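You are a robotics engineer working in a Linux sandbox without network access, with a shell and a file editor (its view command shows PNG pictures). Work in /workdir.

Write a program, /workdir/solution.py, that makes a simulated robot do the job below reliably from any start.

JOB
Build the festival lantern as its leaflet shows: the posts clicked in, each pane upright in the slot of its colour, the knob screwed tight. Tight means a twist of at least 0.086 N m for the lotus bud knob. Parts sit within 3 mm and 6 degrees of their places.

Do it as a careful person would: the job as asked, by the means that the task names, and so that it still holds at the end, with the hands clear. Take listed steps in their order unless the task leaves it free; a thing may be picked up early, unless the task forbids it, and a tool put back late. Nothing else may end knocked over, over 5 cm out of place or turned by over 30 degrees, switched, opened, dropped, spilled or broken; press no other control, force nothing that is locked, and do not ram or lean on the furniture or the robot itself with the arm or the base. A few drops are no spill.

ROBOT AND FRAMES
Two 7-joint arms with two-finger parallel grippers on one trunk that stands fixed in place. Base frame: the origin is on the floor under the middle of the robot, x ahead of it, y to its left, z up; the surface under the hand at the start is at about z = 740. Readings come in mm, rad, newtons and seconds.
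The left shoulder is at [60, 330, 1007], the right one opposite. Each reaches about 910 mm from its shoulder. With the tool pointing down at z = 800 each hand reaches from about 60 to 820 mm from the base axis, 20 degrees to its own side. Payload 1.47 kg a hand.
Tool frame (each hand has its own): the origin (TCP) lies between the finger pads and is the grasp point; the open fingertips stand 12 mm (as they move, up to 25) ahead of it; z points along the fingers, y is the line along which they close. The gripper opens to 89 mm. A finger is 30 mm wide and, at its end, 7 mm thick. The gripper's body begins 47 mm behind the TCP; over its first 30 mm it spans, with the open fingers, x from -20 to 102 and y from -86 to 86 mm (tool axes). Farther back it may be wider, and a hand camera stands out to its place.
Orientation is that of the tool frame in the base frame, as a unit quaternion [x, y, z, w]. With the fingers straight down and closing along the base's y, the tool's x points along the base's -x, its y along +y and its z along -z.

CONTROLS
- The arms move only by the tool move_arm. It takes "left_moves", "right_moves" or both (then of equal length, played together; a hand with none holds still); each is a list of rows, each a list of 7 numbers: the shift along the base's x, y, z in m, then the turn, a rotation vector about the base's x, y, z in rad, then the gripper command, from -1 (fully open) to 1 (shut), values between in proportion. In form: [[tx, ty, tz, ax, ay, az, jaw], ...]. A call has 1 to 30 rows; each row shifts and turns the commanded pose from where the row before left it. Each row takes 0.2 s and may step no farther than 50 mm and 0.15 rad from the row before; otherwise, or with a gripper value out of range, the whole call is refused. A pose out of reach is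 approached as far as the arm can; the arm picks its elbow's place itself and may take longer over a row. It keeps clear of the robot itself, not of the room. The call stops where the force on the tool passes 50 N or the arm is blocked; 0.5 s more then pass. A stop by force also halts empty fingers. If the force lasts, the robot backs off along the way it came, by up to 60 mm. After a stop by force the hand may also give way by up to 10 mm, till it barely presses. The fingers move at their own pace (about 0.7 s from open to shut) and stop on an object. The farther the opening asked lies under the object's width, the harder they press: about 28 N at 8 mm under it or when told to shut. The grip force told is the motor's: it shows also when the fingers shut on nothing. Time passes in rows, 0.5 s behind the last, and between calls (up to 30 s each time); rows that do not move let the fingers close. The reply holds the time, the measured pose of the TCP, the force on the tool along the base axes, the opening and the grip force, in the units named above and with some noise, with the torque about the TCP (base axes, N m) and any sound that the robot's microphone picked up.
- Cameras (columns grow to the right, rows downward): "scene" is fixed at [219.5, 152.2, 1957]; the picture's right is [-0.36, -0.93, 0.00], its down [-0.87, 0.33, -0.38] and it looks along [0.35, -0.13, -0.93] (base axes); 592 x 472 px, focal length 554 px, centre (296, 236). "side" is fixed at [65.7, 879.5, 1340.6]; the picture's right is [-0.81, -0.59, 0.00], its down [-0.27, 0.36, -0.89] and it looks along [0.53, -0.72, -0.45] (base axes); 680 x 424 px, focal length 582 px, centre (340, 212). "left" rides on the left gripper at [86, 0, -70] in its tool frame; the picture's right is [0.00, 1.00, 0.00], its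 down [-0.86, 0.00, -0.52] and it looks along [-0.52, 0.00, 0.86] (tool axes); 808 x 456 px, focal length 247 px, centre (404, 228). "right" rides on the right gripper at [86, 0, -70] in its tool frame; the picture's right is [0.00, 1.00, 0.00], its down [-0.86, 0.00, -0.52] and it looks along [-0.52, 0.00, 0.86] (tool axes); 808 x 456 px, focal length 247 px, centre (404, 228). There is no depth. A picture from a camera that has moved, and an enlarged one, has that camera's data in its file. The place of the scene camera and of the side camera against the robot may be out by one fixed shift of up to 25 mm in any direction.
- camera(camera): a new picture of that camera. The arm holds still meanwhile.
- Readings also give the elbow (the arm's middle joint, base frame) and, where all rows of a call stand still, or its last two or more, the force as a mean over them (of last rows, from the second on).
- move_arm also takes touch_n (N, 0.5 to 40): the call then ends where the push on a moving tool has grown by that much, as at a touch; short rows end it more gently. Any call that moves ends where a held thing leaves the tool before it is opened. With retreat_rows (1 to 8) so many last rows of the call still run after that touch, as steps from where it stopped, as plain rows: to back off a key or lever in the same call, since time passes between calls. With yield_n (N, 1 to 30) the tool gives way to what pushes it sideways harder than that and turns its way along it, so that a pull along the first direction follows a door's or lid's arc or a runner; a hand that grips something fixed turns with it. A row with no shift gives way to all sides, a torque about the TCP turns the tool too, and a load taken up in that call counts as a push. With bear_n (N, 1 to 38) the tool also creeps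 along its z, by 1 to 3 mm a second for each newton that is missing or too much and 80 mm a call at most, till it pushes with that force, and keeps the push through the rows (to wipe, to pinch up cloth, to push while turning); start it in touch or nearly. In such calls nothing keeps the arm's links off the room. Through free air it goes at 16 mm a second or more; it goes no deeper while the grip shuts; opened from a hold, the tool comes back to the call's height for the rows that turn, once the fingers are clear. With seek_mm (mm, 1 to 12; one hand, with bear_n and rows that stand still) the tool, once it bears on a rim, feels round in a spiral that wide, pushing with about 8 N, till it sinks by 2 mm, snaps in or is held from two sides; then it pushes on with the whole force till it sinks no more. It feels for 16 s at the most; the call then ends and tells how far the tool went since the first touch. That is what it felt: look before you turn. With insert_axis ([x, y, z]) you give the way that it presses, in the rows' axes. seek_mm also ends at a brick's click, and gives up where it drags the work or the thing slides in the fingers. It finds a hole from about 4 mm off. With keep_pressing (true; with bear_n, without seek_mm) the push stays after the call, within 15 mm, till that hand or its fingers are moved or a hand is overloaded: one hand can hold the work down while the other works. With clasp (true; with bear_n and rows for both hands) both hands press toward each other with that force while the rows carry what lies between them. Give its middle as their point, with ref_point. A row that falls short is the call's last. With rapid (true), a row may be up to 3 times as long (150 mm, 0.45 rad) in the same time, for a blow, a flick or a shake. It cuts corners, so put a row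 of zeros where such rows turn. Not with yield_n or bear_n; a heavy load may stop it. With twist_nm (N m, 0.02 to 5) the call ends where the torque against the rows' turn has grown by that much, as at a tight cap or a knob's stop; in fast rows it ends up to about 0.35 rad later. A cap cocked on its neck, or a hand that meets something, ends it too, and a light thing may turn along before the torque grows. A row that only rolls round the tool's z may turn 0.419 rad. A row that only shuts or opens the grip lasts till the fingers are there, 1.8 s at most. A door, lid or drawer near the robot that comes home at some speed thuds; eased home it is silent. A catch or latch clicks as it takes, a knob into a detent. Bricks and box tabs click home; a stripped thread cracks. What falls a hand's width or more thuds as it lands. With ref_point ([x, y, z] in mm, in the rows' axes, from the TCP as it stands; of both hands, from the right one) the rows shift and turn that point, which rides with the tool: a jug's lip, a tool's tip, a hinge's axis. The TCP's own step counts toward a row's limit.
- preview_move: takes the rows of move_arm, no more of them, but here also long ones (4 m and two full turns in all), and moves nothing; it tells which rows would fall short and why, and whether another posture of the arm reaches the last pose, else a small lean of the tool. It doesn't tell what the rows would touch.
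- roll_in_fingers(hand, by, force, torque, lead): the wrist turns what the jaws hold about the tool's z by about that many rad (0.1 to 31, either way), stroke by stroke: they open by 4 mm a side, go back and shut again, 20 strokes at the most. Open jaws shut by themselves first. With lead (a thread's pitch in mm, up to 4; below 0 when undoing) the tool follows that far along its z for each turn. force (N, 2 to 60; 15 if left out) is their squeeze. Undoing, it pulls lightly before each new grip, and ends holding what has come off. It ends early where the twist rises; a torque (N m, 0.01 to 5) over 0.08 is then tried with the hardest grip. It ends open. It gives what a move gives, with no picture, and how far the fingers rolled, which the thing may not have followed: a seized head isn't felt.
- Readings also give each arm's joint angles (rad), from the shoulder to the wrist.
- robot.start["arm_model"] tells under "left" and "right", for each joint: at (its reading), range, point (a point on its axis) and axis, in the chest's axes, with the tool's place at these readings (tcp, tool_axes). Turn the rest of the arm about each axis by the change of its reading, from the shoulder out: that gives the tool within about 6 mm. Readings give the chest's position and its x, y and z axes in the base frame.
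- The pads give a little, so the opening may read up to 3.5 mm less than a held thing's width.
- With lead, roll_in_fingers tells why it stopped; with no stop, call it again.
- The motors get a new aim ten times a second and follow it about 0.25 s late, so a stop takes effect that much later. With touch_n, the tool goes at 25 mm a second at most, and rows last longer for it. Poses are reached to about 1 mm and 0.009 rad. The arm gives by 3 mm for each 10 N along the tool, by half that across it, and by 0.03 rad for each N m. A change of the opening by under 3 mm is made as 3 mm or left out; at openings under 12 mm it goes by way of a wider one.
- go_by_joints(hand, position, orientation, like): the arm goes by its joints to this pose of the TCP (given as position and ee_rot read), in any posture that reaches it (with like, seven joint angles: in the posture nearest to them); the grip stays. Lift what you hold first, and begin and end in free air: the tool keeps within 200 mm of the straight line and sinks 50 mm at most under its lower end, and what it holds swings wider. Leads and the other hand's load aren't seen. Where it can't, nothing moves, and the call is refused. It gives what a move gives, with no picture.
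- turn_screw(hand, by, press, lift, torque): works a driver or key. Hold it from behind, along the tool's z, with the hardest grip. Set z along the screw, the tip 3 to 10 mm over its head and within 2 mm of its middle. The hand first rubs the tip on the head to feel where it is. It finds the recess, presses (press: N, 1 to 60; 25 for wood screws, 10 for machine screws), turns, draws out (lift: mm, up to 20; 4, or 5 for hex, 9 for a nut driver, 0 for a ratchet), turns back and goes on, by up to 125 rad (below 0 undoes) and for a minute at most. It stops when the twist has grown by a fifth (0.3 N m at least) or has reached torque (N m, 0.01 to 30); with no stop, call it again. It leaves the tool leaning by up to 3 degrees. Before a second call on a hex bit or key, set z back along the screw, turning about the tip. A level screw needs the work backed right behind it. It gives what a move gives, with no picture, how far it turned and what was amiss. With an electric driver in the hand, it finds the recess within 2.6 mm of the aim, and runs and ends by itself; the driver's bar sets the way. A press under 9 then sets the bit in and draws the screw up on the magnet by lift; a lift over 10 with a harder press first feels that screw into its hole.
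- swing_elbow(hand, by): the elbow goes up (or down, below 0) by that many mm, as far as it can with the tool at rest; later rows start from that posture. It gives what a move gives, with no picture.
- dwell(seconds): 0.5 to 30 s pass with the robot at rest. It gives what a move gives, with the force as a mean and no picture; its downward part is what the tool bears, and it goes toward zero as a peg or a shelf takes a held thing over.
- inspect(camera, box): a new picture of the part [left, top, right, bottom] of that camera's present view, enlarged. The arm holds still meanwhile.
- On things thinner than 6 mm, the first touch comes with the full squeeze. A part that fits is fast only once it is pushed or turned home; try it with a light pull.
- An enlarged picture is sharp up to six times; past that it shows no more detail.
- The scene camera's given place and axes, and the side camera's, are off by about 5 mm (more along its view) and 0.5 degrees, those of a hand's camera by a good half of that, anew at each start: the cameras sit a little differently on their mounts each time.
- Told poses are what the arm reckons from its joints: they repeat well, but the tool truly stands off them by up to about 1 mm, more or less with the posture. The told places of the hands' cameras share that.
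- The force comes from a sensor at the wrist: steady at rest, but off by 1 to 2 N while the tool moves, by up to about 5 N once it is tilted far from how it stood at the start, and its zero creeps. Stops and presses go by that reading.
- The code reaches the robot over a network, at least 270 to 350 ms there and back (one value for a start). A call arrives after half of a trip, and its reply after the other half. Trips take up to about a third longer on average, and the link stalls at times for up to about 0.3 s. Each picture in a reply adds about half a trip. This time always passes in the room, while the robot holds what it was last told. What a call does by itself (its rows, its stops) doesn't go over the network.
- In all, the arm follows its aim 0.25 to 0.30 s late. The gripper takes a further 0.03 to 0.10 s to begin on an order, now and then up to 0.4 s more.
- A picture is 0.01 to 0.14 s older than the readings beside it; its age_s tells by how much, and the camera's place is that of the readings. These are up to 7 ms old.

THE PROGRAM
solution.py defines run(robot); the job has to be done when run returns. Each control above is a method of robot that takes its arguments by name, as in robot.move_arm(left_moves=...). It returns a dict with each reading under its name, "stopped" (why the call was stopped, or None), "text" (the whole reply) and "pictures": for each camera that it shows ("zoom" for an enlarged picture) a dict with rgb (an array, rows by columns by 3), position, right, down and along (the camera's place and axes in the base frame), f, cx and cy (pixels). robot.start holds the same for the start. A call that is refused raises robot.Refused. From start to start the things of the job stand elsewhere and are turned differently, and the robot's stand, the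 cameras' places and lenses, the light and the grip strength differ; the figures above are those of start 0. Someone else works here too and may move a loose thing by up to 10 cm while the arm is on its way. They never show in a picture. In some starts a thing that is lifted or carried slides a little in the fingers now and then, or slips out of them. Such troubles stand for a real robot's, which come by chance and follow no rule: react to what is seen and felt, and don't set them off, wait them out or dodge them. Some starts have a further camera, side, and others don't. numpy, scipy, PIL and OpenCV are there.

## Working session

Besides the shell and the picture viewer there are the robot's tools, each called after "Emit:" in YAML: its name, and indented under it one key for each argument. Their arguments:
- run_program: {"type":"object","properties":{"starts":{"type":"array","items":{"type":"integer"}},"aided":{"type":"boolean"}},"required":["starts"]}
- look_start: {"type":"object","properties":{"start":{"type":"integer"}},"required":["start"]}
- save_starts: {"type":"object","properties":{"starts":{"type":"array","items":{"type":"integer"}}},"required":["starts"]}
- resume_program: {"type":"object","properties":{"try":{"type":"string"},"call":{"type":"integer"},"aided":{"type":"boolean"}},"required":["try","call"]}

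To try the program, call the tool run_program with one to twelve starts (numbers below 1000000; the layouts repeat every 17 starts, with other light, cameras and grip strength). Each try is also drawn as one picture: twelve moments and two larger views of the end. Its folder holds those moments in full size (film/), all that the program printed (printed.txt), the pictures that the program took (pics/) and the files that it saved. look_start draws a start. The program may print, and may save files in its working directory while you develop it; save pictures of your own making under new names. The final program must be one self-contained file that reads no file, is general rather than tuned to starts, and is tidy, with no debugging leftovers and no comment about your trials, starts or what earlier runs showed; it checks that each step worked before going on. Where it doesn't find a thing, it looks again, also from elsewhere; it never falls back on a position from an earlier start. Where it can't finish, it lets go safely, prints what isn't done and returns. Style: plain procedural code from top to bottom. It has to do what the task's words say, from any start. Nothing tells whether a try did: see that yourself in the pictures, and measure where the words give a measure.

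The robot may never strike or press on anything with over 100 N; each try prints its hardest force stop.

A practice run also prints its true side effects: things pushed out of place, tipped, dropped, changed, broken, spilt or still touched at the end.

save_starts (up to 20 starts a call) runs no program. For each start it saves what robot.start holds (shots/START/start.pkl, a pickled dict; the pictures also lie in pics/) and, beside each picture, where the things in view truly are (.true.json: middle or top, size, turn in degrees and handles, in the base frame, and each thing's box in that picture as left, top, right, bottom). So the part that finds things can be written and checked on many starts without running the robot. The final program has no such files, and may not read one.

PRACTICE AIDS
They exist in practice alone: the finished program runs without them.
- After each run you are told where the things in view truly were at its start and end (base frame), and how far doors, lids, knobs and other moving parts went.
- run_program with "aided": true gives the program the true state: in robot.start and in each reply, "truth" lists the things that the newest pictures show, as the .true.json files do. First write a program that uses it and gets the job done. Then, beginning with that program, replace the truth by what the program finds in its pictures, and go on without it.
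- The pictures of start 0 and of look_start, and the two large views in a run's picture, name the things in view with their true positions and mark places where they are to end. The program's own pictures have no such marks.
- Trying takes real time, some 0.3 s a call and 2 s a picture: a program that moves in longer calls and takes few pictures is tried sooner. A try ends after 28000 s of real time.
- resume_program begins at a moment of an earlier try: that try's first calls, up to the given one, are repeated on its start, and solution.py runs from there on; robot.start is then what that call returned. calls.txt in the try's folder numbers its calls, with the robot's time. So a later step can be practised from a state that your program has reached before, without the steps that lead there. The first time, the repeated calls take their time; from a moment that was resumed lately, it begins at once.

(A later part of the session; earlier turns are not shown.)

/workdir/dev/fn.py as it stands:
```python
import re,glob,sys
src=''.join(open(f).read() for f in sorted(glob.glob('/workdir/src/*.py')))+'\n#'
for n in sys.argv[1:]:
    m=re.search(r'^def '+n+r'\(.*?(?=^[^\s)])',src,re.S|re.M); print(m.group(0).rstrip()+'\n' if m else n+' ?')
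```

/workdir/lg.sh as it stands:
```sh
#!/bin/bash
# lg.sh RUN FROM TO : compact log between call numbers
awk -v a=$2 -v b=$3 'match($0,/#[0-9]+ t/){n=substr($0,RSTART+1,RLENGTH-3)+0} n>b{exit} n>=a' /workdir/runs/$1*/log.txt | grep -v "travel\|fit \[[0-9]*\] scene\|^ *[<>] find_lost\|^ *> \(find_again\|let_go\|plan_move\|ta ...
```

```bash
cd /workdir && W=150 ./lg.sh 045 1398 1515 | grep -v "^fit .* \(left\|right\|side\) \(pane\|post\)" | awk '!/^#/ || NR%1==0' | head -190 | cut -c1-150
```

```text
#1399 t3334 l25 [420.2 700.6 1041.4] F [0.2 1.5 -1.1] T [-270 30 20] w 50.8 0.1 
#1400 t3335 l1 [420.6 700.8 1039.8] F [0. 1.5 -0.8] T [-270 20 20] w 50.8 0.2 
#1401 t3340 r23 [483.4 -49.8 1010.1] F [1.2 0.1 -0.6] T [0 170 10] w 50.8 0.0 
#1402 t3341 r1 [483.3 -48.9 1010.9] F [1.3 0.3 -0.7] T [-20 180 0] w 50.8 0.1 
fit [989] right base [484.7 -47.4 740. ] yaw 6.7 z [0.1 0.1] moved [-0.5 -0.5 0. ] 0.1deg ev 0.00 0.00 0
fit [990] right roof [484.8 -48.3 892.1] yaw 6.4 z [0.5 0.2] moved [-0. -0. 0.1] 0.6deg ev 0.94 0.76 400
< look_at True 
#1404 t3343 r1 [485.5 -48.2 1007.9] F [1.5 0.3 -0.5] T [-10 200 10] w 50.8 0.1 
#1405 t3347 r2 T5 [485.3 -48.8 946.1] F [1.6 0.2 -0.7] T [-10 210 10] w 50.8 0.0 
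#1406 t3348 r1 T5 [485.4 -47.7 946.6] F [1.3 0.4 -0.7] T [-30 180 10] w 50.8 0.0 
#1407 t3350 r1 [485.5 -47.8 946.5] F [1.4 0.4 -0.6] T [-40 190 10] w 33.2 24.0 
< grasp True 
< take_hold right 
#1408 t3351 r2 T8 [485.3 -47.6 946.5] F [1. 0.1 -0.7] T [-10 170 10] w 33.2 24.7 
> release roof @frame right
#1409 t3352 r1 [485.4 -47.6 946.5] F [1.1 0.2 -0.9] T [-10 170 10] w 50.8 0.2 
#1410 t3354 r2 [485.3 -48. 1011.5] F [1.8 -0.1 -1.1] T [20 260 10] w 50.8 0.1 
> check_seat roof @frame
> fit_seated roof @frame [view:right view:left]
fit [991, 992] right base [485.3 -47.5 739.8] yaw 6.9 z [0.1 0.1] moved [0.6 -0.1 -0.2] 0.2deg ev 0.72 0.01 32
fit [991, 992] right roof [485.4 -47.4 892.1] yaw 6.4 z [1. 0.] moved [0.1 0.2 0.1] 1.0deg ev 0.45 0.76 693
< fit_seated True 
< check_seat True 
< release True 
< square None 
CHECKPOINT 1412 look_over_lantern 
> look_over_lantern
> look_round [485.3 -47.5 740. ] [260 340] [900 970] [0.70 1.10]
#1413 t3360 r20 [419.5 -701.4 1038.4] F [1.3 0.5 -0.6] T [-50 180 10] w 50.8 0.1 
#1414 t3361 r1 [419.8 -700.2 1039.4] F [1.4 0.3 -1.1] T [-20 200 0] w 50.8 0.0 
#1417 t3366 r14 [540.6 -302.3 898.2] F [0.7 -0.6 -0.1] T [90 40 80] w 88.9 0.0 
#1418 t3367 r1 [540.4 -302.7 899.2] F [0.3 -0.3 0. ] T [50 10 50] w 88.9 0.0 
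#1419 t3368 r1 [541.5 -301.4 899.5] F [0.7 -0.3 -0.2] T [80 40 100] w 88.9 0.1 
#1421 t3375 r25 [541.4 -303.5 967.1] F [0.7 -0.4 0. ] T [60 40 100] w 88.9 0.1 
#1422 t3376 r1 [541.3 -302.5 969.3] F [0.7 -0.2 0. ] T [50 30 90] w 88.9 0.1 
#1424 t3381 r17 [635.2 -262. 896.7] F [0.7 -0.1 -0.6] T [70 110 70] w 88.9 0.0 
#1425 t3382 r1 [635.5 -259.8 900.8] F [0.7 -0.1 -0.4] T [70 100 70] w 88.9 0.0 
#1427 t3388 r21 [420.5 -699.7 1040.2] F [1.3 0.4 -0.7] T [-50 200 20] w 88.9 0.1 
#1428 t3392 l17 [576.1 196.7 900.5] F [-1.8 3.5 -0.3] T [-300 -90 410] w 88.9 0.2 
#1430 t3399 l25 [576.2 196.4 970.3] F [-1.6 3.6 -0.4] T [-320 -70 390] w 88.9 0.0 
#1432 t3406 l30 [484.1 620.4 1026.8] F [-0.1 2. -0.8] T [-340 0 10] w 88.9 0.1 
#1433 t3409 l8 [420. 700.2 1040.5] F [0. 1.3 -0.7] T [-230 20 10] w 88.9 0.1 
< look_round [view:scene view:side view:right view:right view:right view:left] 
fit [993, 994, 995, 996, 997, 998, 999] scene base [484.7 -47.1 740. ] yaw 6.0 z [0. 0.] moved [0.5 0.4 0. ] 0.4deg ev 0.68 0.67 1374
fit [1000, 1001, 1002, 1003, 1004, 1005, 1006] scene roof [484.3 -46.8 892.1] yaw 12.1 z [0.8 -0.1] moved [-0.3 0.3 0.1] 0.6deg ev 0.74 0.74 2740
fit [1007] side base [481.4 -52.2 740.5] yaw 6.1 z [-0.2 0.2] moved [-0.3 -1.2 0.5] 0.3deg ev 0.69 0.76 232
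fit [1008] right base [485.8 -48.9 739.7] yaw 7.4 z [0.2 0. ] moved [-0.9 1.2 -0.3] 0.4deg ev 0.76 0.72 254
fit [1009] right base [483.6 -48.2 738.7] yaw 6.6 z [-0.2 -0.1] moved [-0.1 -0.1 -1.3] 0.3deg ev 0.68 0.70 255
fit [1010] right base [485.7 -49.1 739.9] yaw 6.8 z [-0.1 0.2] moved [-0. -0.1 -0.1] 0.3deg ev 0.81 0.67 226
fit [1011] left base [483.5 -44.6 739.9] yaw 5.3 z [0.4 -0.1] moved [0.8 -0.5 -0.1] 1.2deg ev 0.70 0.64 204
fit [1012] left base [482.3 -47.1 740.2] yaw 6.3 z [-0.2 -0.1] moved [-0.4 -0. 0.2] 0.4deg ev 0.83 0.63 199
fit [1013, 1014, 1015, 1016, 1017, 1018, 1019] scene base [484.2 -47.1 740.1] yaw 6.0 z [0. 0.] moved [-0.5 0. 0.1] 0.0deg ev 0.77 0.69 1380
fit [1013, 1014, 1015, 1016, 1017, 1018, 1019] scene pane 1 [540.1 -5.2 757.9] yaw 125.7 z [0.2 0.6] moved [-0.7 1.2 -0.1] 0.7deg ev 0.90 0.50 607
fit [1020, 1021, 1022, 1023, 1024, 1025, 1026] scene base [484. -47.1 740.1] yaw 6.0 z [0. 0.] moved [-0.7 0. 0.1] 0.0deg ev 0.78 0.69 1367
fit [1020, 1021, 1022, 1023, 1024, 1025, 1026] scene pane 1 [538.4 -2.4 757.9] yaw 130.0 z [0.1 0.3] moved [-0.7 1.5 -0.1] 4.0deg ev 0.65 0.50 582
fit [1027, 1028, 1029, 1030, 1031, 1032, 1033] scene base [483.8 -47.3 740. ] yaw 6.0 z [0. 0.] moved [-0.9 -0.3 0. ] 0.1deg ev 0.76 0.69 1362
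fit [1027, 1028, 1029, 1030, 1031, 1032, 1033] scene pane 1 [542.2 -6.8 758. ] yaw 125.6 z [0.1 0.3] moved [-0.4 2. -0. ] 0.5deg ev 0.69 0.51 606
fit [1034, 1035, 1036, 1037, 1038, 1039, 1040] scene base [484.2 -47. 739.9] yaw 6.0 z [0. 0.] moved [-0.5 0.1 -0.1] 0.1deg ev 0.76 0.68 1365
fit [1034, 1035, 1036, 1037, 1038, 1039, 1040] scene pane 1 [540.3 -5.5 757.9] yaw 125.7 z [4.6 3.3] moved [-0.5 0.9 -0.1] 1.0deg ev 0.50 0.44 903
fit [1041, 1042, 1043, 1044, 1045, 1046, 1047] scene base [484.2 -46.9 739.9] yaw 6.0 z [0. 0.] moved [-0.5 0.1 -0.1] 0.0deg ev 0.76 0.69 1367
fit [1041, 1042, 1043, 1044, 1045, 1046, 1047] scene pane 1 [538.5 -3.2 757.9] yaw 125.9 z [4.7 3.5] moved [-0.5 0.7 -0.1] 0.8deg ev 0.53 0.45 871
fit [1048, 1049, 1050, 1051, 1052, 1053, 1054] scene base [484.3 -46.9 739.9] yaw 5.9 z [0. 0.] moved [-0.4 0.1 -0.1] 0.1deg ev 0.76 0.68 1367
fit [1048, 1049, 1050, 1051, 1052, 1053, 1054] scene pane 1 [542. -8.3 758. ] yaw 125.6 z [4.8 3.3] moved [-0.5 0.5 -0. ] 0.9deg ev 0.46 0.43 901
fit [1055, 1056, 1057, 1058, 1059, 1060, 1061] scene base [484.3 -46.7 739.8] yaw 6.0 z [0. 0.] moved [-0.4 0.4 -0.2] 0.0deg ev 0.77 0.69 1382
fit [1055, 1056, 1057, 1058, 1059, 1060, 1061] scene pane 1 [540.2 -5.7 758. ] yaw 126.2 z [-5.4 -4. ] moved [-0.6 0.6 0. ] 0.2deg ev 0.53 0.47 460
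fit [1062, 1063, 1064, 1065, 1066, 1067, 1068] scene base [484.2 -46.8 739.7] yaw 6.0 z [0. 0.] moved [-0.5 0.2 -0.3] 0.0deg ev 0.77 0.69 1391
fit [1062, 1063, 1064, 1065, 1066, 1067, 1068] scene pane 1 [538.9 -3.4 758.1] yaw 126.2 z [-6.2 -4. ] moved [-0.1 0.5 0.1] 0.9deg ev 0.57 0.48 350
fit [1069, 1070, 1071, 1072, 1073, 1074, 1075] scene base [484.6 -46.6 739.8] yaw 6.0 z [0. 0.] moved [-0.1 0.5 -0.2] 0.0deg ev 0.77 0.69 1373
fit [1069, 1070, 1071, 1072, 1073, 1074, 1075] scene pane 1 [541.8 -8.6 758. ] yaw 126.5 z [-4.9 -3.5] moved [-0.7 0.2 -0. ] 0.8deg ev 0.54 0.47 536
fit [1076, 1077, 1078, 1079, 1080, 1081, 1082] scene base [484.6 -47.3 740. ] yaw 6.1 z [0. 0.] moved [-0.1 -0.3 -0. ] 0.1deg ev 0.77 0.69 1379
fit [1076, 1077, 1078, 1079, 1080, 1081, 1082] scene pane 2 [419.6 -19.8 758. ] yaw -116.4 z [-0.9 0.6] moved [-1.9 -0.9 -0. ] 2.6deg ev 0.54 0.16 137
fit [1083, 1084, 1085, 1086, 1087, 1088, 1089] scene base [484.6 -47.2 740.1] yaw 6.0 z [0. 0.] moved [-0.1 -0.1 0.1] 0.0deg ev 0.77 0.69 1381
fit [1083, 1084, 1085, 1086, 1087, 1088, 1089] scene pane 2 [418.5 -22.9 758. ] yaw -111.3 z [0.4 -0. ] moved [-1.7 -1.3 -0. ] 2.8deg ev 0.92 0.19 48
fit [1090, 1091, 1092, 1093, 1094, 1095, 1096] scene base [484.3 -47. 740.1] yaw 6.0 z [0. 0.] moved [-0.5 0.1 0.1] 0.0deg ev 0.77 0.69 1378
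fit [1090, 1091, 1092, 1093, 1094, 1095, 1096] scene pane 2 [422.7 -14.7 757.9] yaw -120.8 z [-2.8 1.3] moved [0.1 1.4 -0.1] 7.5deg ev 0.48 0.19 200
fit [1097, 1098, 1099, 1100, 1101, 1102, 1103] scene base [484.8 -47.3 740. ] yaw 6.0 z [0. 0.] moved [0.1 -0.2 -0. ] 0.0deg ev 0.77 0.69 1379
fit [1097, 1098, 1099, 1100, 1101, 1102, 1103] scene pane 2 [420.2 -18.3 757.9] yaw -114.9 z [-4.7 2.2] moved [-1.2 0.5 -0.1] 1.8deg ev 0.47 0.09 234
fit [1104, 1105, 1106, 1107, 1108, 1109, 1110] scene base [484.8 -47.1 740.2] yaw 5.9 z [0. 0.] moved [0.1 -0. 0.2] 0.0deg ev 0.76 0.69 1378
fit [1104, 1105, 1106, 1107, 1108, 1109, 1110] scene pane 2 [418.2 -22.6 757.8] yaw -113.6 z [-4.9 2.2] moved [-2. -1. -0.2] 1.4deg ev 0.53 0.10 195
fit [1111, 1112, 1113, 1114, 1115, 1116, 1117] scene base [484.8 -47.1 740. ] yaw 5.9 z [0. 0.] moved [0.1 -0. -0. ] 0.0deg ev 0.77 0.69 1378
fit [1111, 1112, 1113, 1114, 1115, 1116, 1117] scene pane 2 [421.1 -16.9 757.9] yaw -115.2 z [-4.9 2.4] moved [-1.5 -0.8 -0.1] 1.8deg ev 0.45 0.09 252
fit [1118, 1119, 1120, 1121, 1122, 1123, 1124] scene base [484.3 -47. 739.9] yaw 6.0 z [0. 0.] moved [-0.4 0.1 -0.1] 0.0deg ev 0.77 0.69 1373
fit [1118, 1119, 1120, 1121, 1122, 1123, 1124] scene pane 2 [421.1 -18.1 758. ] yaw -113.9 z [5.9 -2.6] moved [-0.3 0.7 0. ] 0.2deg ev 0.58 0.16 184
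fit [1125, 1126, 1127, 1128, 1129, 1130, 1131] scene base [484.4 -46.9 739.9] yaw 5.9 z [0. 0.] moved [-0.4 0.2 -0.1] 0.1deg ev 0.77 0.69 1372
fit [1125, 1126, 1127, 1128, 1129, 1130, 1131] scene pane 2 [419.3 -22.2 758. ] yaw -113.8 z [6.1 -2.6] moved [-0.9 -0.6 0. ] 0.2deg ev 0.48 0.20 157
fit [1132, 1133, 1134, 1135, 1136, 1137, 1138] scene base [484.3 -46.9 740. ] yaw 6.0 z [0. 0.] moved [-0.4 0.1 -0. ] 0.0deg ev 0.77 0.69 1375
fit [1132, 1133, 1134, 1135, 1136, 1137, 1138] scene pane 2 [421.8 -16.3 758.1] yaw -113.5 z [6.2 -2.6] moved [-0.8 -0.2 0.1] 0.6deg ev 0.55 0.21 195
fit [1139, 1140, 1141, 1142, 1143, 1144, 1145] scene base [484. -46.8 740.2] yaw 6.0 z [0. 0.1] moved [-0.7 0.3 0.2] 0.1deg ev 0.76 0.69 1377
fit [1139, 1140, 1141, 1142, 1143, 1144, 1145] scene pane 3 [490.6 -116.1 758. ] yaw 5.3 z [0.4 -0. ] moved [-1.3 -0.2 0. ] 0.7deg ev 0.86 0.70 1269
fit [1146, 1147, 1148, 1149, 1150, 1151, 1152] scene base [484.8 -47. 740.2] yaw 6.0 z [0. 0.] moved [0. 0. 0.2] 0.1deg ev 0.75 0.70 1373
fit [1146, 1147, 1148, 1149, 1150, 1151, 1152] scene pane 3 [494.9 -114.8 758. ] yaw 8.8 z [0.3 0. ] moved [-0. 0.9 -0. ] 2.8deg ev 0.78 0.67 1063
fit [1153, 1154, 1155, 1156, 1157, 1158, 1159] scene base [484.9 -47.3 740.3] yaw 6.2 z [0. 0.] moved [0.2 -0.3 0.3] 0.2deg ev 0.74 0.68 1382
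fit [1153, 1154, 1155, 1156, 1157, 1158, 1159] scene pane 3 [490.1 -115.7 757.9] yaw 6.8 z [-0.1 -0.3] moved [1.1 0.6 -0.1] 0.9deg ev 0.70 0.68 1184
fit [1160, 1161, 1162, 1163, 1164, 1165, 1166] scene base [484.5 -47.2 740.2] yaw 6.1 z [0. 0.] moved [-0.2 -0.1 0.2] 0.1deg ev 0.76 0.69 1374
fit [1160, 1161, 1162, 1163, 1164, 1165, 1166] scene pane 3 [490.8 -115.7 758. ] yaw 6.0 z [0.9 -6.3] moved [-1.1 0.3 -0. ] 0.4deg ev 0.68 0.67 1271
fit [1167, 1168, 1169, 1170, 1171, 1172, 1173] scene base [484.6 -47.5 740.3] yaw 6.1 z [0. 0.] moved [-0.1 -0.4 0.3] 0.1deg ev 0.76 0.69 1339
fit [1167, 1168, 1169, 1170, 1171, 1172, 1173] scene pane 3 [495.3 -115.9 758. ] yaw 6.5 z [0.5 -6.4] moved [0.4 -0.2 -0. ] 0.6deg ev 0.55 0.63 1237
fit [1174, 1175, 1176, 1177, 1178, 1179, 1180] scene base [484.6 -47.3 740.3] yaw 6.0 z [0. 0.] moved [-0.1 -0.3 0.3] 0.1deg ev 0.76 0.69 1352
fit [1174, 1175, 1176, 1177, 1178, 1179, 1180] scene pane 3 [489.9 -116.8 758. ] yaw 5.4 z [0.1 -6.2] moved [1. -0.5 -0. ] 0.9deg ev 0.48 0.66 1319
fit [1181, 1182, 1183, 1184, 1185, 1186, 1187] scene base [484.9 -47. 740.1] yaw 6.0 z [0. 0.] moved [0.2 0.1 0.1] 0.1deg ev 0.75 0.69 1385
fit [1181, 1182, 1183, 1184, 1185, 1186, 1187] scene pane 3 [491.8 -116.6 758.2] yaw 6.8 z [-0.3 7.9] moved [-0.2 -0.6 0.2] 1.6deg ev 0.57 0.68 921
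fit [1188, 1189, 1190, 1191, 1192, 1193, 1194] scene base [484.3 -47. 740. ] yaw 6.0 z [0.1 0. ] moved [-0.4 0.1 -0. ] 0.1deg ev 0.76 0.70 1379
fit [1188, 1189, 1190, 1191, 1192, 1193, 1194] scene pane 3 [494.8 -115.5 758. ] yaw 5.2 z [-1. 6.2] moved [-0.1 0.2 0. ] 0.9deg ev 0.54 0.64 962
fit [1195, 1196, 1197, 1198, 1199, 1200, 1201] scene base [484.2 -46.8 739.9] yaw 6.0 z [0. 0.] moved [-0.6 0.3 -0.1] 0.1deg ev 0.76 0.69 1398
fit [1195, 1196, 1197, 1198, 1199, 1200, 1201] scene pane 3 [489.1 -116.1 758. ] yaw 6.6 z [-1.3 6.7] moved [0.2 0.2 -0. ] 0.8deg ev 0.58 0.69 933
fit [1202, 1203, 1204, 1205, 1206, 1207, 1208] scene base [484.2 -46.6 740.1] yaw 6.0 z [0. 0.] moved [-0.6 0.5 0.1] 0.0deg ev 0.77 0.69 1382
fit [1202, 1203, 1204, 1205, 1206, 1207, 1208] scene pane 4 [476.2 21.2 758. ] yaw -173.7 z [0.1 0.4] moved [-1.3 -0.6 -0. ] 0.5deg ev 0.87 0.61 661
fit [1209, 1210, 1211, 1212, 1213, 1214, 1215] scene base [484.4 -47.4 740.2] yaw 5.9 z [0. -0.] moved [-0.3 -0.4 0.2] 0.1deg ev 0.76 0.69 1376
fit [1209, 1210, 1211, 1212, 1213, 1214, 1215] scene pane 4 [475.7 22.3 757.9] yaw -177.2 z [-0.6 -1.3] moved [1.2 0.7 -0.1] 3.5deg ev 0.68 0.55 675
fit [1216, 1217, 1218, 1219, 1220, 1221, 1222] scene base [484.4 -47.1 740.1] yaw 5.9 z [0. 0.] moved [-0.4 -0. 0.1] 0.1deg ev 0.78 0.69 1369
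fit [1216, 1217, 1218, 1219, 1220, 1221, 1222] scene pane 4 [480.7 22.9 758. ] yaw -177.4 z [-0. 0.8] moved [0.3 0.8 -0. ] 3.4deg ev 0.67 0.59 553
fit [1223, 1224, 1225, 1226, 1227, 1228, 1229] scene base [484.2 -47.1 740.1] yaw 5.9 z [0. 0.] moved [-0.5 -0.1 0.1] 0.1deg ev 0.77 0.69 1374
fit [1223, 1224, 1225, 1226, 1227, 1228, 1229] scene pane 4 [477.7 22.2 757.9] yaw -174.7 z [-1.3 6.3] moved [0.2 0.4 -0.1] 1.0deg ev 0.47 0.61 694
fit [1230, 1231, 1232, 1233, 1234, 1235, 1236] scene base [484.3 -47.2 740. ] yaw 6.0 z [0. 0.] moved [-0.4 -0.1 -0. ] 0.1deg ev 0.77 0.69 1381
fit [1230, 1231, 1232, 1233, 1234, 1235, 1236] scene pane 4 [473.7 21.5 757.9] yaw -175.0 z [-0.5 6.5] moved [-0.8 -0.1 -0.1] 1.0deg ev 0.44 0.56 721
fit [1237, 1238, 1239, 1240, 1241, 1242, 1243] scene base [484.4 -46.9 740.1] yaw 5.9 z [0. 0.] moved [-0.3 0.2 0.1] 0.0deg ev 0.77 0.69 1366
fit [1237, 1238, 1239, 1240, 1241, 1242, 1243] scene pane 4 [479.3 22.1 757.9] yaw -175.1 z [-0.4 6.2] moved [-1.2 -0.1 -0.1] 1.2deg ev 0.52 0.60 675
fit [1244, 1245, 1246, 1247, 1248, 1249, 1250] scene base [484.3 -47.1 739.9] yaw 6.0 z [0. 0.] moved [-0.4 -0. -0.1] 0.0deg ev 0.77 0.69 1381
fit [1244, 1245, 1246, 1247, 1248, 1249, 1250] scene pane 4 [476.5 22.3 758. ] yaw -175.3 z [0.9 -6.6] moved [-0.9 0.5 0. ] 1.3deg ev 0.44 0.59 519
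fit [1251, 1252, 1253, 1254, 1255, 1256, 1257] scene base [484.2 -46.7 740. ] yaw 5.9 z [0. 0.] moved [-0.5 0.4 -0. ] 0.1deg ev 0.78 0.69 1382
fit [1251, 1252, 1253, 1254, 1255, 1256, 1257] scene pane 4 [474. 21.5 757.9] yaw -174.7 z [0.3 -5.9] moved [-0.5 -0.1 -0.1] 1.0deg ev 0.54 0.62 555
fit [1258, 1259, 1260, 1261, 1262, 1263, 1264] scene base [484.3 -46.9 739.8] yaw 6.0 z [0. 0.] moved [-0.4 0.2 -0.2] 0.0deg ev 0.77 0.69 1407
fit [1258, 1259, 1260, 1261, 1262, 1263, 1264] scene pane 4 [479.3 22.2 758. ] yaw -174.0 z [0.7 -6.5] moved [-1.2 0.1 0. ] 0.1deg ev 0.52 0.63 424
fit [1265, 1266, 1267, 1268, 1269, 1270, 1271] scene base [484.2 -47.1 740.2] yaw 6.0 z [0. 0.] moved [-0.5 -0. 0.2] 0.0deg ev 0.78 0.69 1368
fit [1265, 1266, 1267, 1268, 1269, 1270, 1271] scene pane 5 [427. -86. 758.] yaw -53.8 z [0.7 0.6] moved [-1.7 1.8 0. ] 1.0deg ev 0.74 0.63 435
fit [1272, 1273, 1274, 1275, 1276, 1277, 1278] scene base [484.8 -46.7 739.9] yaw 6.0 z [0. 0.] moved [0.1 0.4 -0.1] 0.0deg ev 0.77 0.69 1368
fit [1272, 1273, 1274, 1275, 1276, 1277, 1278] scene pane 5 [429.4 -89.6 758.1] yaw -55.7 z [0.9 0.7] moved [-1. 0.6 0.1] 2.0deg ev 0.63 0.62 450
fit [1279, 1280, 1281, 1282, 1283, 1284, 1285] scene base [484.5 -46.9 740. ] yaw 5.9 z [0. 0.] moved [-0.2 0.2 -0. ] 0.0deg ev 0.77 0.69 1366
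fit [1279, 1280, 1281, 1282, 1283, 1284, 1285] scene pane 5 [426.4 -85. 758. ] yaw -55.5 z [0.5 0.7] moved [-0.5 0.3 0. ] 1.7deg ev 0.59 0.63 474
fit [1286, 1287, 1288, 1289, 1290, 1291, 1292] scene base [484.4 -46.9 740.2] yaw 6.0 z [0. 0.] moved [-0.3 0.2 0.2] 0.0deg ev 0.78 0.68 1344
fit [1286, 1287, 1288, 1289, 1290, 1291, 1292] scene pane 5 [427.7 -87.3 757.9] yaw -54.1 z [-4.9 -3.2] moved [-0.9 0.4 -0.1] 0.9deg ev 0.44 0.62 833
fit [1293, 1294, 1295, 1296, 1297, 1298, 1299] scene base [484.4 -46.9 740.3] yaw 6.0 z [0. 0.] moved [-0.3 0.1 0.3] 0.0deg ev 0.78 0.68 1346
fit [1293, 1294, 1295, 1296, 1297, 1298, 1299] scene pane 5 [429.4 -89.8 757.9] yaw -54.1 z [-4.9 -3.1] moved [-0.9 0.4 -0.1] 1.0deg ev 0.44 0.63 832
fit [1300, 1301, 1302, 1303, 1304, 1305, 1306] scene base [484.6 -46.9 740.2] yaw 5.9 z [0. 0.] moved [-0.1 0.2 0.2] 0.1deg ev 0.76 0.68 1347
fit [1300, 1301, 1302, 1303, 1304, 1305, 1306] scene pane 5 [426.1 -84.6 757.9] yaw -54.7 z [-4.8 -3.2] moved [-0.8 0.7 -0.1] 1.1deg ev 0.42 0.61 823
fit [1307, 1308, 1309, 1310, 1311, 1312, 1313] scene base [484.5 -46.8 740.6] yaw 6.0 z [0. 0.] moved [-0.2 0.3 0.6] 0.1deg ev 0.77 0.69 1372
fit [1307, 1308, 1309, 1310, 1311, 1312, 1313] scene pane 5 [428. -87.2 757.9] yaw -53.8 z [5.4 4. ] moved [-0.6 0.6 -0.1] 0.2deg ev 0.49 0.59 414
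fit [1314, 1315, 1316, 1317, 1318, 1319, 1320] scene base [484.2 -47. 740.6] yaw 6.0 z [0. 0.] moved [-0.5 0.1 0.6] 0.1deg ev 0.77 0.69 1390
fit [1314, 1315, 1316, 1317, 1318, 1319, 1320] scene pane 5 [430. -89.4 757.8] yaw -54.2 z [4.8 3.6] moved [-0.3 0.8 -0.2] 0.7deg ev 0.51 0.60 388
fit [1321, 1322, 1323, 1324, 1325, 1326, 1327] scene base [484.4 -46.8 740.6] yaw 5.9 z [0. 0.] moved [-0.3 0.3 0.6] 0.1deg ev 0.77 0.69 1364
fit [1321, 1322, 1323, 1324, 1325, 1326, 1327] scene pane 5 [426.1 -84.6 757.8] yaw -53.1 z [5.1 3.8] moved [-0.8 0.8 -0.2] 1.0deg ev 0.53 0.62 448
fit [1328, 1329, 1330, 1331, 1332, 1333, 1334] scene base [484.4 -46.8 740.1] yaw 6.0 z [0. 0.] moved [-0.3 0.3 0.1] 0.0deg ev 0.77 0.69 1373
fit [1328, 1329, 1330, 1331, 1332, 1333, 1334] scene pane 6 [547.1 -75.4 757.9] yaw 66.1 z [0.4 -0.2] moved [-0.9 -0.2 -0.1] 0.4deg ev 0.91 0.61 759
fit [1335, 1336, 1337, 1338, 1339, 1340, 1341] scene base [484.5 -46.9 740.1] yaw 6.0 z [-0. 0.] moved [-0.3 0.2 0.1] 0.0deg ev 0.77 0.69 1370
fit [1335, 1336, 1337, 1338, 1339, 1340, 1341] scene pane 6 [548.5 -72.6 757.9] yaw 65.5 z [0.3 -0.1] moved [-0.8 -0. -0.1] 0.6deg ev 0.69 0.57 773
fit [1342, 1343, 1344, 1345, 1346, 1347, 1348] scene base [484.9 -47.1 740.3] yaw 6.1 z [-0. 0.] moved [0.2 -0. 0.3] 0.2deg ev 0.76 0.68 1368
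fit [1342, 1343, 1344, 1345, 1346, 1347, 1348] scene pane 6 [546.9 -77.5 757.9] yaw 65.6 z [0.3 -0.1] moved [0.1 0.5 -0.1] 0.5deg ev 0.69 0.59 695
fit [1349, 1350, 1351, 1352, 1353, 1354, 1355] scene base [484.5 -47.1 740.1] yaw 6.0 z [0. 0.] moved [-0.2 -0. 0.1] 0.0deg ev 0.76 0.69 1360
fit [1349, 1350, 1351, 1352, 1353, 1354, 1355] scene pane 6 [547.5 -76. 758. ] yaw 66.7 z [5.9 -2.4] moved [-0.5 -0.8 -0. ] 0.8deg ev 0.55 0.48 1091
fit [1356, 1357, 1358, 1359, 1360, 1361, 1362] scene base [484.6 -47.2 740.2] yaw 6.0 z [0. 0.] moved [-0.1 -0.2 0.2] 0.0deg ev 0.75 0.69 1363
fit [1356, 1357, 1358, 1359, 1360, 1361, 1362] scene pane 6 [549.1 -72.1 758. ] yaw 66.8 z [5.8 -2.9] moved [-0.1 0.4 0. ] 0.9deg ev 0.53 0.44 1112
fit [1363, 1364, 1365, 1366, 1367, 1368, 1369] scene base [484.2 -47. 740. ] yaw 5.9 z [0. 0.] moved [-0.5 0.1 0. ] 0.1deg ev 0.77 0.69 1361
fit [1363, 1364, 1365, 1366, 1367, 1368, 1369] scene pane 6 [546.4 -77.4 758. ] yaw 66.8 z [5.5 -2.6] moved [-0.3 0.6 0. ] 1.0deg ev 0.59 0.50 1051
fit [1370, 1371, 1372, 1373, 1374, 1375, 1376] scene base [484.4 -47.2 739.8] yaw 6.0 z [0. 0.] moved [-0.3 -0.2 -0.2] 0.0deg ev 0.76 0.69 1369
fit [1370, 1371, 1372, 1373, 1374, 1375, 1376] scene pane 6 [547.7 -74.7 758. ] yaw 66.3 z [-6. 2.2] moved [-0.3 0.6 0. ] 0.6deg ev 0.60 0.56 639
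fit [1377, 1378, 1379, 1380, 1381, 1382, 1383] scene base [484.6 -47.2 739.8] yaw 5.9 z [0. 0.] moved [-0.1 -0.2 -0.2] 0.0deg ev 0.76 0.69 1365
fit [1377, 1378, 1379, 1380, 1381, 1382, 1383] scene pane 6 [548.5 -73.9 758.1] yaw 65.3 z [-5.2 2.8] moved [-0.8 -1.4 0.1] 1.2deg ev 0.62 0.58 641
fit [1384, 1385, 1386, 1387, 1388, 1389, 1390] scene base [484.4 -47.1 739.9] yaw 5.9 z [0. 0.] moved [-0.4 -0. -0.1] 0.0deg ev 0.76 0.69 1369
fit [1384, 1385, 1386, 1387, 1388, 1389, 1390] scene pane 6 [546.4 -78.1 758.1] yaw 65.8 z [-6.1 2.4] moved [-0.4 -0.1 0.1] 0.4deg ev 0.63 0.54 558
LEANS 000000 twist 6.141402212956522
< look_over_lantern True (30s)
> square roof
> grasp roof right grip0/36 0.00
#1434 t3443 r20 [485.7 -46.3 1011.5] F [1.5 0.3 -1. ] T [-30 230 20] w 50.8 0.1 
fit [1391] right base [485.6 -48.5 740.1] yaw 6.3 z [-0.1 0. ] moved [-0.1 -0.5 0.1] 0.3deg ev 0.91 0.15 23
fit [1392] right roof [485. -48.2 892.3] yaw 12.4 z [0.5 0.3] moved [0. -0. 0.1] 0.4deg ev 0.91 0.78 400
< look_at True 
#1436 t3445 r1 [486.1 -48.1 1007.3] F [1.4 0.2 -0.8] T [-10 220 20] w 50.8 0.2 
#1437 t3448 r2 T5 [486. -47.7 947. ] F [1.6 0.3 -0.6] T [-30 250 10] w 50.8 0.2 
#1438 t3450 r1 [486. -47.8 947.3] F [1.5 0.1 -0.7] T [-10 240 10] w 33.2 24.6 
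< grasp True 
< take_hold right 
#1439 t3452 r1 T8 [485.9 -47.6 947.3] F [1.3 0.3 -0.8] T [-20 200 10] w 33.2 24.6 
> release roof @frame right
#1440 t3453 r1 [485.9 -47.6 947.3] F [1.2 0.3 -0.7] T [-30 190 20] w 50.8 0.0 
#1441 t3454 r2 [486.8 -47.5 1011.7] F [1.5 0.1 -1. ] T [0 220 20] w 50.8 0.0 
> check_seat roof @frame
> fit_seated roof @frame [view:right view:left]
fit [1393, 1394] right base [484.6 -47.9 740. ] yaw 5.8 z [-0.1 0. ] moved [-1. 0.6 -0. ] 0.5deg ev 0.78 0.83 32
fit [1393, 1394] right roof [486.3 -48.5 892. ] yaw 6.0 z [0.1 0.8] moved [0.4 0.2 -0. ] 1.0deg ev 0.66 0.77 484
< fit_seated True 
< check_seat True 
< release True 
< square None 
CHECKPOINT 1443 bring roof
> bring roof [@frame] None
< bring True 
CHECKPOINT 1444 look_over_lantern 
> look_over_lantern
> look_round [484.6 -47.9 740. ] [260 340] [900 970] [0.70 1.10]
```

```bash
cd /workdir && W=170 ./lg.sh 045 1444 1560 | grep -v "^fit .* scene \(pane\|base\)\|^fit \[[0-9]*\] \(left\|right\|side\) base.* [12][0-9][0-9]$\|^#.* w 88.9" | sed 's/\[\([0-9]*\), [0-9, ]*\]/[\1..]/; s/ T \[[^]]*\]//' | awk '/> find_fallen/{skip=1} /< find_fallen/{skip=0} !skip' | head -110 | cut -c1-130
```

```text
#1445 t3461 r20 [420.1 -699.9 1040.6] F [1.3 0.2 -0.6] w 50.8 0.1 
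< look_round [view:scene view:side view:right view:right view:right view:left] 
fit [1405..] scene roof [486.2 -48.5 892. ] yaw 4.5 z [0.3 0.7] moved [0.3 -0.7 0. ] 0.2deg ev 0.73 0.72 2634
LEANS 000000 twist -1.9114404686394746
< look_over_lantern True (29s)
> square roof
> grasp roof left grip0/36 5.24
#1462 t3541 l25 [486.6 -46.9 1011.2] F [0.2 1.9 -1. ] w 50.8 0.2 
fit [1796] left base [482.5 -45.7 740.3] yaw 6.5 z [-0. -0.1] moved [0.5 0.4 0.3] 0.8deg ev 0.00 0.00 0
fit [1797] left roof [484.7 -47.3 892.6] yaw 4.6 z [0.1 0.1] moved [0.1 -0. 0.2] 0.5deg ev 0.94 0.87 400
< look_at True 
#1464 t3543 l1 [486. -46.7 1007. ] F [0.1 1.9 -0.5] w 50.8 0.1 
#1465 t3546 l2 T5 [484.8 -47. 946.8] F [0.2 1.8 -0.4] w 50.8 0.1 
#1466 t3547 l1 [484.3 -46.6 946.3] F [0. 1.8 -0.5] w 35.6 22.9 
< grasp True 
< take_hold left 
#1467 t3549 l2 T8 [484.2 -47. 946.2] F [0.3 1.6 -0.5] w 35.6 23.2 
> release roof @frame left
#1468 t3550 l1 [484.2 -47. 946.1] F [0.1 1.8 -0.8] w 50.8 0.1 
#1469 t3551 l2 [484.2 -46.4 1011.1] F [0.1 1.8 -1. ] w 50.8 0.0 
> check_seat roof @frame
> fit_seated roof @frame [view:left view:right]
fit [1798..] left base [483.1 -46.5 740. ] yaw 6.7 z [-0. -0.1] moved [0.5 -0.7 -0. ] 0.2deg ev 0.00 0.00 0
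fit [1798..] left roof [483.1 -46.3 892.1] yaw 6.3 z [0.6 -0.9] moved [0.3 -0. 0.1] 0.9deg ev 0.38 0.82 582
< fit_seated False 
< check_seat False 
< release False 
< square None 
CHECKPOINT 1471 bring knob
> bring knob [@roof] screw
< find_fallen True (58s)
< plan_move [@roof left grip0/26.6 0.65 1.51] 
> grasp knob left grip0/26.6 0.65
#1494 t3641 l17 [539.1 330.9 832.2] F [-0.3 2. -0.7] w 41.6 0.1 
#1495 t3642 l1 [539.3 329.4 833.3] F [-0.2 1.9 -0.8] w 41.6 0.0 
fit [2027] left knob [539.5 329.8 740.1] yaw -41.1 z [0. 0.] moved [0.3 -0.1 0.1] 0.0deg ev 0.90 0.73 143
< look_at True 
#1497 t3644 l1 [539.4 330.2 828.9] F [-0.1 2.2 -1.2] w 41.6 0.0 
#1498 t3647 l2 T5 [539.1 329.5 769. ] F [-0.4 2.1 -0.6] w 41.6 0.1 
#1499 t3649 l1 [539. 329.6 769.1] F [-0.4 2.2 -0.8] w 25.5 27.5 
< grasp True 
> pick_up knob
#1500 t3651 l1 T6 [539.1 329.7 781. ] F [-0.4 2. -1.2] w 25.5 27.4 
< pick_up True 
< take True 
> put knob @roof 1.51
#1501 t3656 l22 [484.9 -46.7 988.4] F [-0.6 1.9 -0.9] w 25.5 27.6 
#1502 t3658 l1 [484.7 -46.6 990.6] F [-0.3 1.9 -1. ] w 25.5 26.9 
> watch right knob @roof
< watch True 
> join knob @roof 0.85 [right]
fit [2028..] left knob [482.8 -45.8 959.2] yaw -74.4 z [-0.4 0.3] moved [-2.3 1.3 -2.1] 0.4deg ev 0.93 0.66 400
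fit [2028..] left roof [485.9 -45.2 740. ] yaw -122.6 z [-0. 0.] moved [1.1 2.5 0. ] 0.5deg ev 0.15 0.83 115
fit [2031..] left knob [477.6 -40.5 960.7] yaw -76.8 z [8.5 -9.7] moved [0.7 0.5 0.7] 4.1deg ev 0.71 0.69 374
fit [2031..] left roof [485.6 -45. 740. ] yaw -122.5 z [-0. 0.] moved [-0.3 0.3 -0. ] 0.1deg ev 0.17 0.83 111
fit [2034..] left knob [482.6 -45.8 959. ] yaw -74.4 z [-0.4 0.3] moved [-0.2 0. -0.2] 0.1deg ev 0.87 0.66 400
fit [2034..] left roof [490.2 -55.6 740. ] yaw -120.3 z [0. -0.] moved [-0.5 0.2 -0. ] 0.0deg ev 0.24 0.82 228
fit [2037..] left knob [474.7 -39.9 963. ] yaw -79.3 z [24. -18.1] moved [0.2 -0.3 0.1] 1.8deg ev 0.73 0.76 173
fit [2037..] left roof [490. -55.3 740. ] yaw -120.5 z [0. -0.] moved [-0.3 0.3 0. ] 0.2deg ev 0.24 0.86 221
> find roof view:left [490.2 -55.6 762. ] 150
fit [2040] left roof [371.9 -83.3 740. ] yaw -122.8 z [-0. -0.] moved [-0.6 0.3 -0. ] 0.1deg ev 0.55 0.86 274
< find True 
< look_at_joint False 
< join False 
#1510 t3670 l1 [484.7 -46.6 990.4] F [-0.5 2. -1.1] w 25.5 27.4 
#1513 t3684 l29 [368.5 -84. 840.3] F [0.4 1.5 2.6] w 25.5 27.5 
> watch right knob @roof
< watch True 
> join knob @roof 4.71 [right]
fit [2041..] left knob [370.5 -82.2 806.6] yaw 147.7 z [-1.2 0.9] moved [-0.4 0.3 -1.1] 1.6deg ev 0.60 0.78 349
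fit [2041..] left roof [371.9 -83.2 739.8] yaw -122.6 z [0. -0.] moved [-0. 0.1 -0.2] 0.2deg ev 0.34 0.04 1024
fit [2044..] left knob [367.4 -83.4 812.2] yaw 146.7 z [27.1 5.3] moved [0.2 -0.6 -0.4] 4.2deg ev 0.53 0.61 333
fit [2044..] left roof [372.2 -82.9 739.1] yaw -122.7 z [-0. 0.] moved [0.3 0.3 -0.7] 0.1deg ev 0.35 0.04 1031
fit [2047..] left knob [370.1 -82.2 807. ] yaw 147.6 z [-1.4 0.7] moved [-0.7 0.3 -0.6] 1.8deg ev 0.57 0.78 349
fit [2047..] left roof [380.3 -75.1 739.9] yaw -120.0 z [-0. 0.] moved [0.4 0.2 -0.1] 0.1deg ev 0.32 0.04 1020
fit [2050..] left knob [367.1 -83.3 813.6] yaw 144.7 z [26.1 2.9] moved [0.3 -0.4 0.1] 0.9deg ev 0.61 0.63 352
fit [2050..] left roof [380.6 -74.7 739.6] yaw -120.0 z [-0.1 0.1] moved [0.3 0.4 -0.2] 0.1deg ev 0.33 0.05 1046
> find roof view:left [380.3 -75.1 761.9] 150
< find False 
> find roof view:scene [380.3 -75.1 761.9] 150
< find False 
> find roof view:side [380.3 -75.1 761.9] 150
< find False 
< find_again False 
< look_at_joint False 
< join False 
#1522 t3694 l1 [369.4 -83.3 839.9] F [-0.8 2. -0.8] w 25.5 27.3 
< put False (6s)
> put_back knob [@None]
> put knob @None 0.00
#1524 t3706 l30 [541.2 331.1 947.8] F [-0.2 1.7 -0.7] w 25.5 27.6 
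#1525 t3708 l5 [540.8 330.3 799.1] F [-0.2 1.7 -0.7] w 25.5 26.9 
#1526 t3709 l1 [541.7 331.5 801.7] F [-0.1 1.7 -0.9] w 25.5 27.0 
> lower knob @None
#1527 t3714 l20 T3 [542.1 331.1 769.1] F [0. 2. -0.3] w 25.5 27.2 STOP20 the force on the tool changed 
< lower True 
< put True 
> release knob @None left
#1528 t3715 l1 [542.1 331. 769.1] F [-0.1 1.7 -0.7] w 41.1 0.0 
#1529 t3717 l2 [541.6 331.8 835. ] F [-0.2 2. -0.4] w 41.1 0.0 
fit [2053] left knob [542.2 331.1 740. ] yaw -41.0 z [0. 0.] moved [0.6 -0.4 0. ] 0.0deg ev 0.89 0.73 144
< look_at True 
< release True 
< put_back None 
> find base view:scene [484.5 -47.3 757.4] 140
< find False 
< find_fallen True (47s)
< plan_move [@roof left grip0/26.6 0.65 1.51] 
> grasp knob left grip0/26.6 0.65
#1554 t3808 l17 [541.7 331.2 831.6] F [-0.3 1.5 -0.6] w 41.1 0.1 
```

```bash
cd /workdir && python3 dev/fn.py is_askew at_rest borne_out | cut -c1-130; W=170 ./lg.sh 045 1471 1494 | grep "^fit .* roof" | sed 's/\[\([0-9]*\), [0-9, ]*\]/[\1..]/' | awk '{print}' | tail -5
```

```text
def is_askew(thing):
    """Whether a loose thing leans or lies on something, and so is not at rest on the table."""
    skin = thing["shape"]["skin"]
    off = carry(at_rest(thing, thing["pose"]), skin) - carry(thing["pose"], skin)
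    return thing["host"] is None and norm(off).max() > 3.5

def at_rest(thing, pose):
    """The nearest pose to this one in which the thing rests on the table."""
    rest = max(resting_poses(thing["kind"]), key=lambda rest: -abs(rest[1][2, 2] - pose[1][2, 2]))
    up = pose[1][2]
    if is_upright(rest):
        level = UP
    elif thing["shape"]["fold"]:
        level = np.sign(up[1]) * vec(0, 1, 0)
    else:
        level = unit(up * (1, 1, 0)) * math.sqrt(1 - rest[1][2, 2] ** 2) + rest[1][2, 2] * UP
    return vec(*pose[0][:2], rest[0][2]), pose[1] @ align(level, up)

def borne_out(things, views):
    edges, colours, count = evidence(things, views)
    return count >= 20 and edges > 0.45 and colours > 0.25 and edges + colours > 0.9

fit [1887..] scene roof [484.7 -47.8 895.2] yaw 116.8 z [-0.3 -0. ] moved [0.2 -0. 0.2] 0.4deg ev 0.85 0.77 895
fit [1894..] scene roof [484.8 -45.8 892.6] yaw 55.8 z [0.6 1.2] moved [-0.4 -1.6 0.1] 0.4deg ev 0.62 0.78 2777
fit [1901..] scene roof [484.8 -47.8 892.1] yaw -123.1 z [0.3 0.1] moved [0. -0. -0.1] 0.1deg ev 0.84 0.77 2790
fit [1908..] scene roof [488.5 -47. 918.5] yaw 56.7 z [-8.9 0.1] moved [0.1 -0.3 -0.4] 0.4deg ev 0.44 0.59 969
fit [1915..] scene roof [484.8 -47.5 892. ] yaw -113.6 z [-0.3 -0.2] moved [0.3 -0.3 0. ] 0.3deg ev 0.38 0.75 2734
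```

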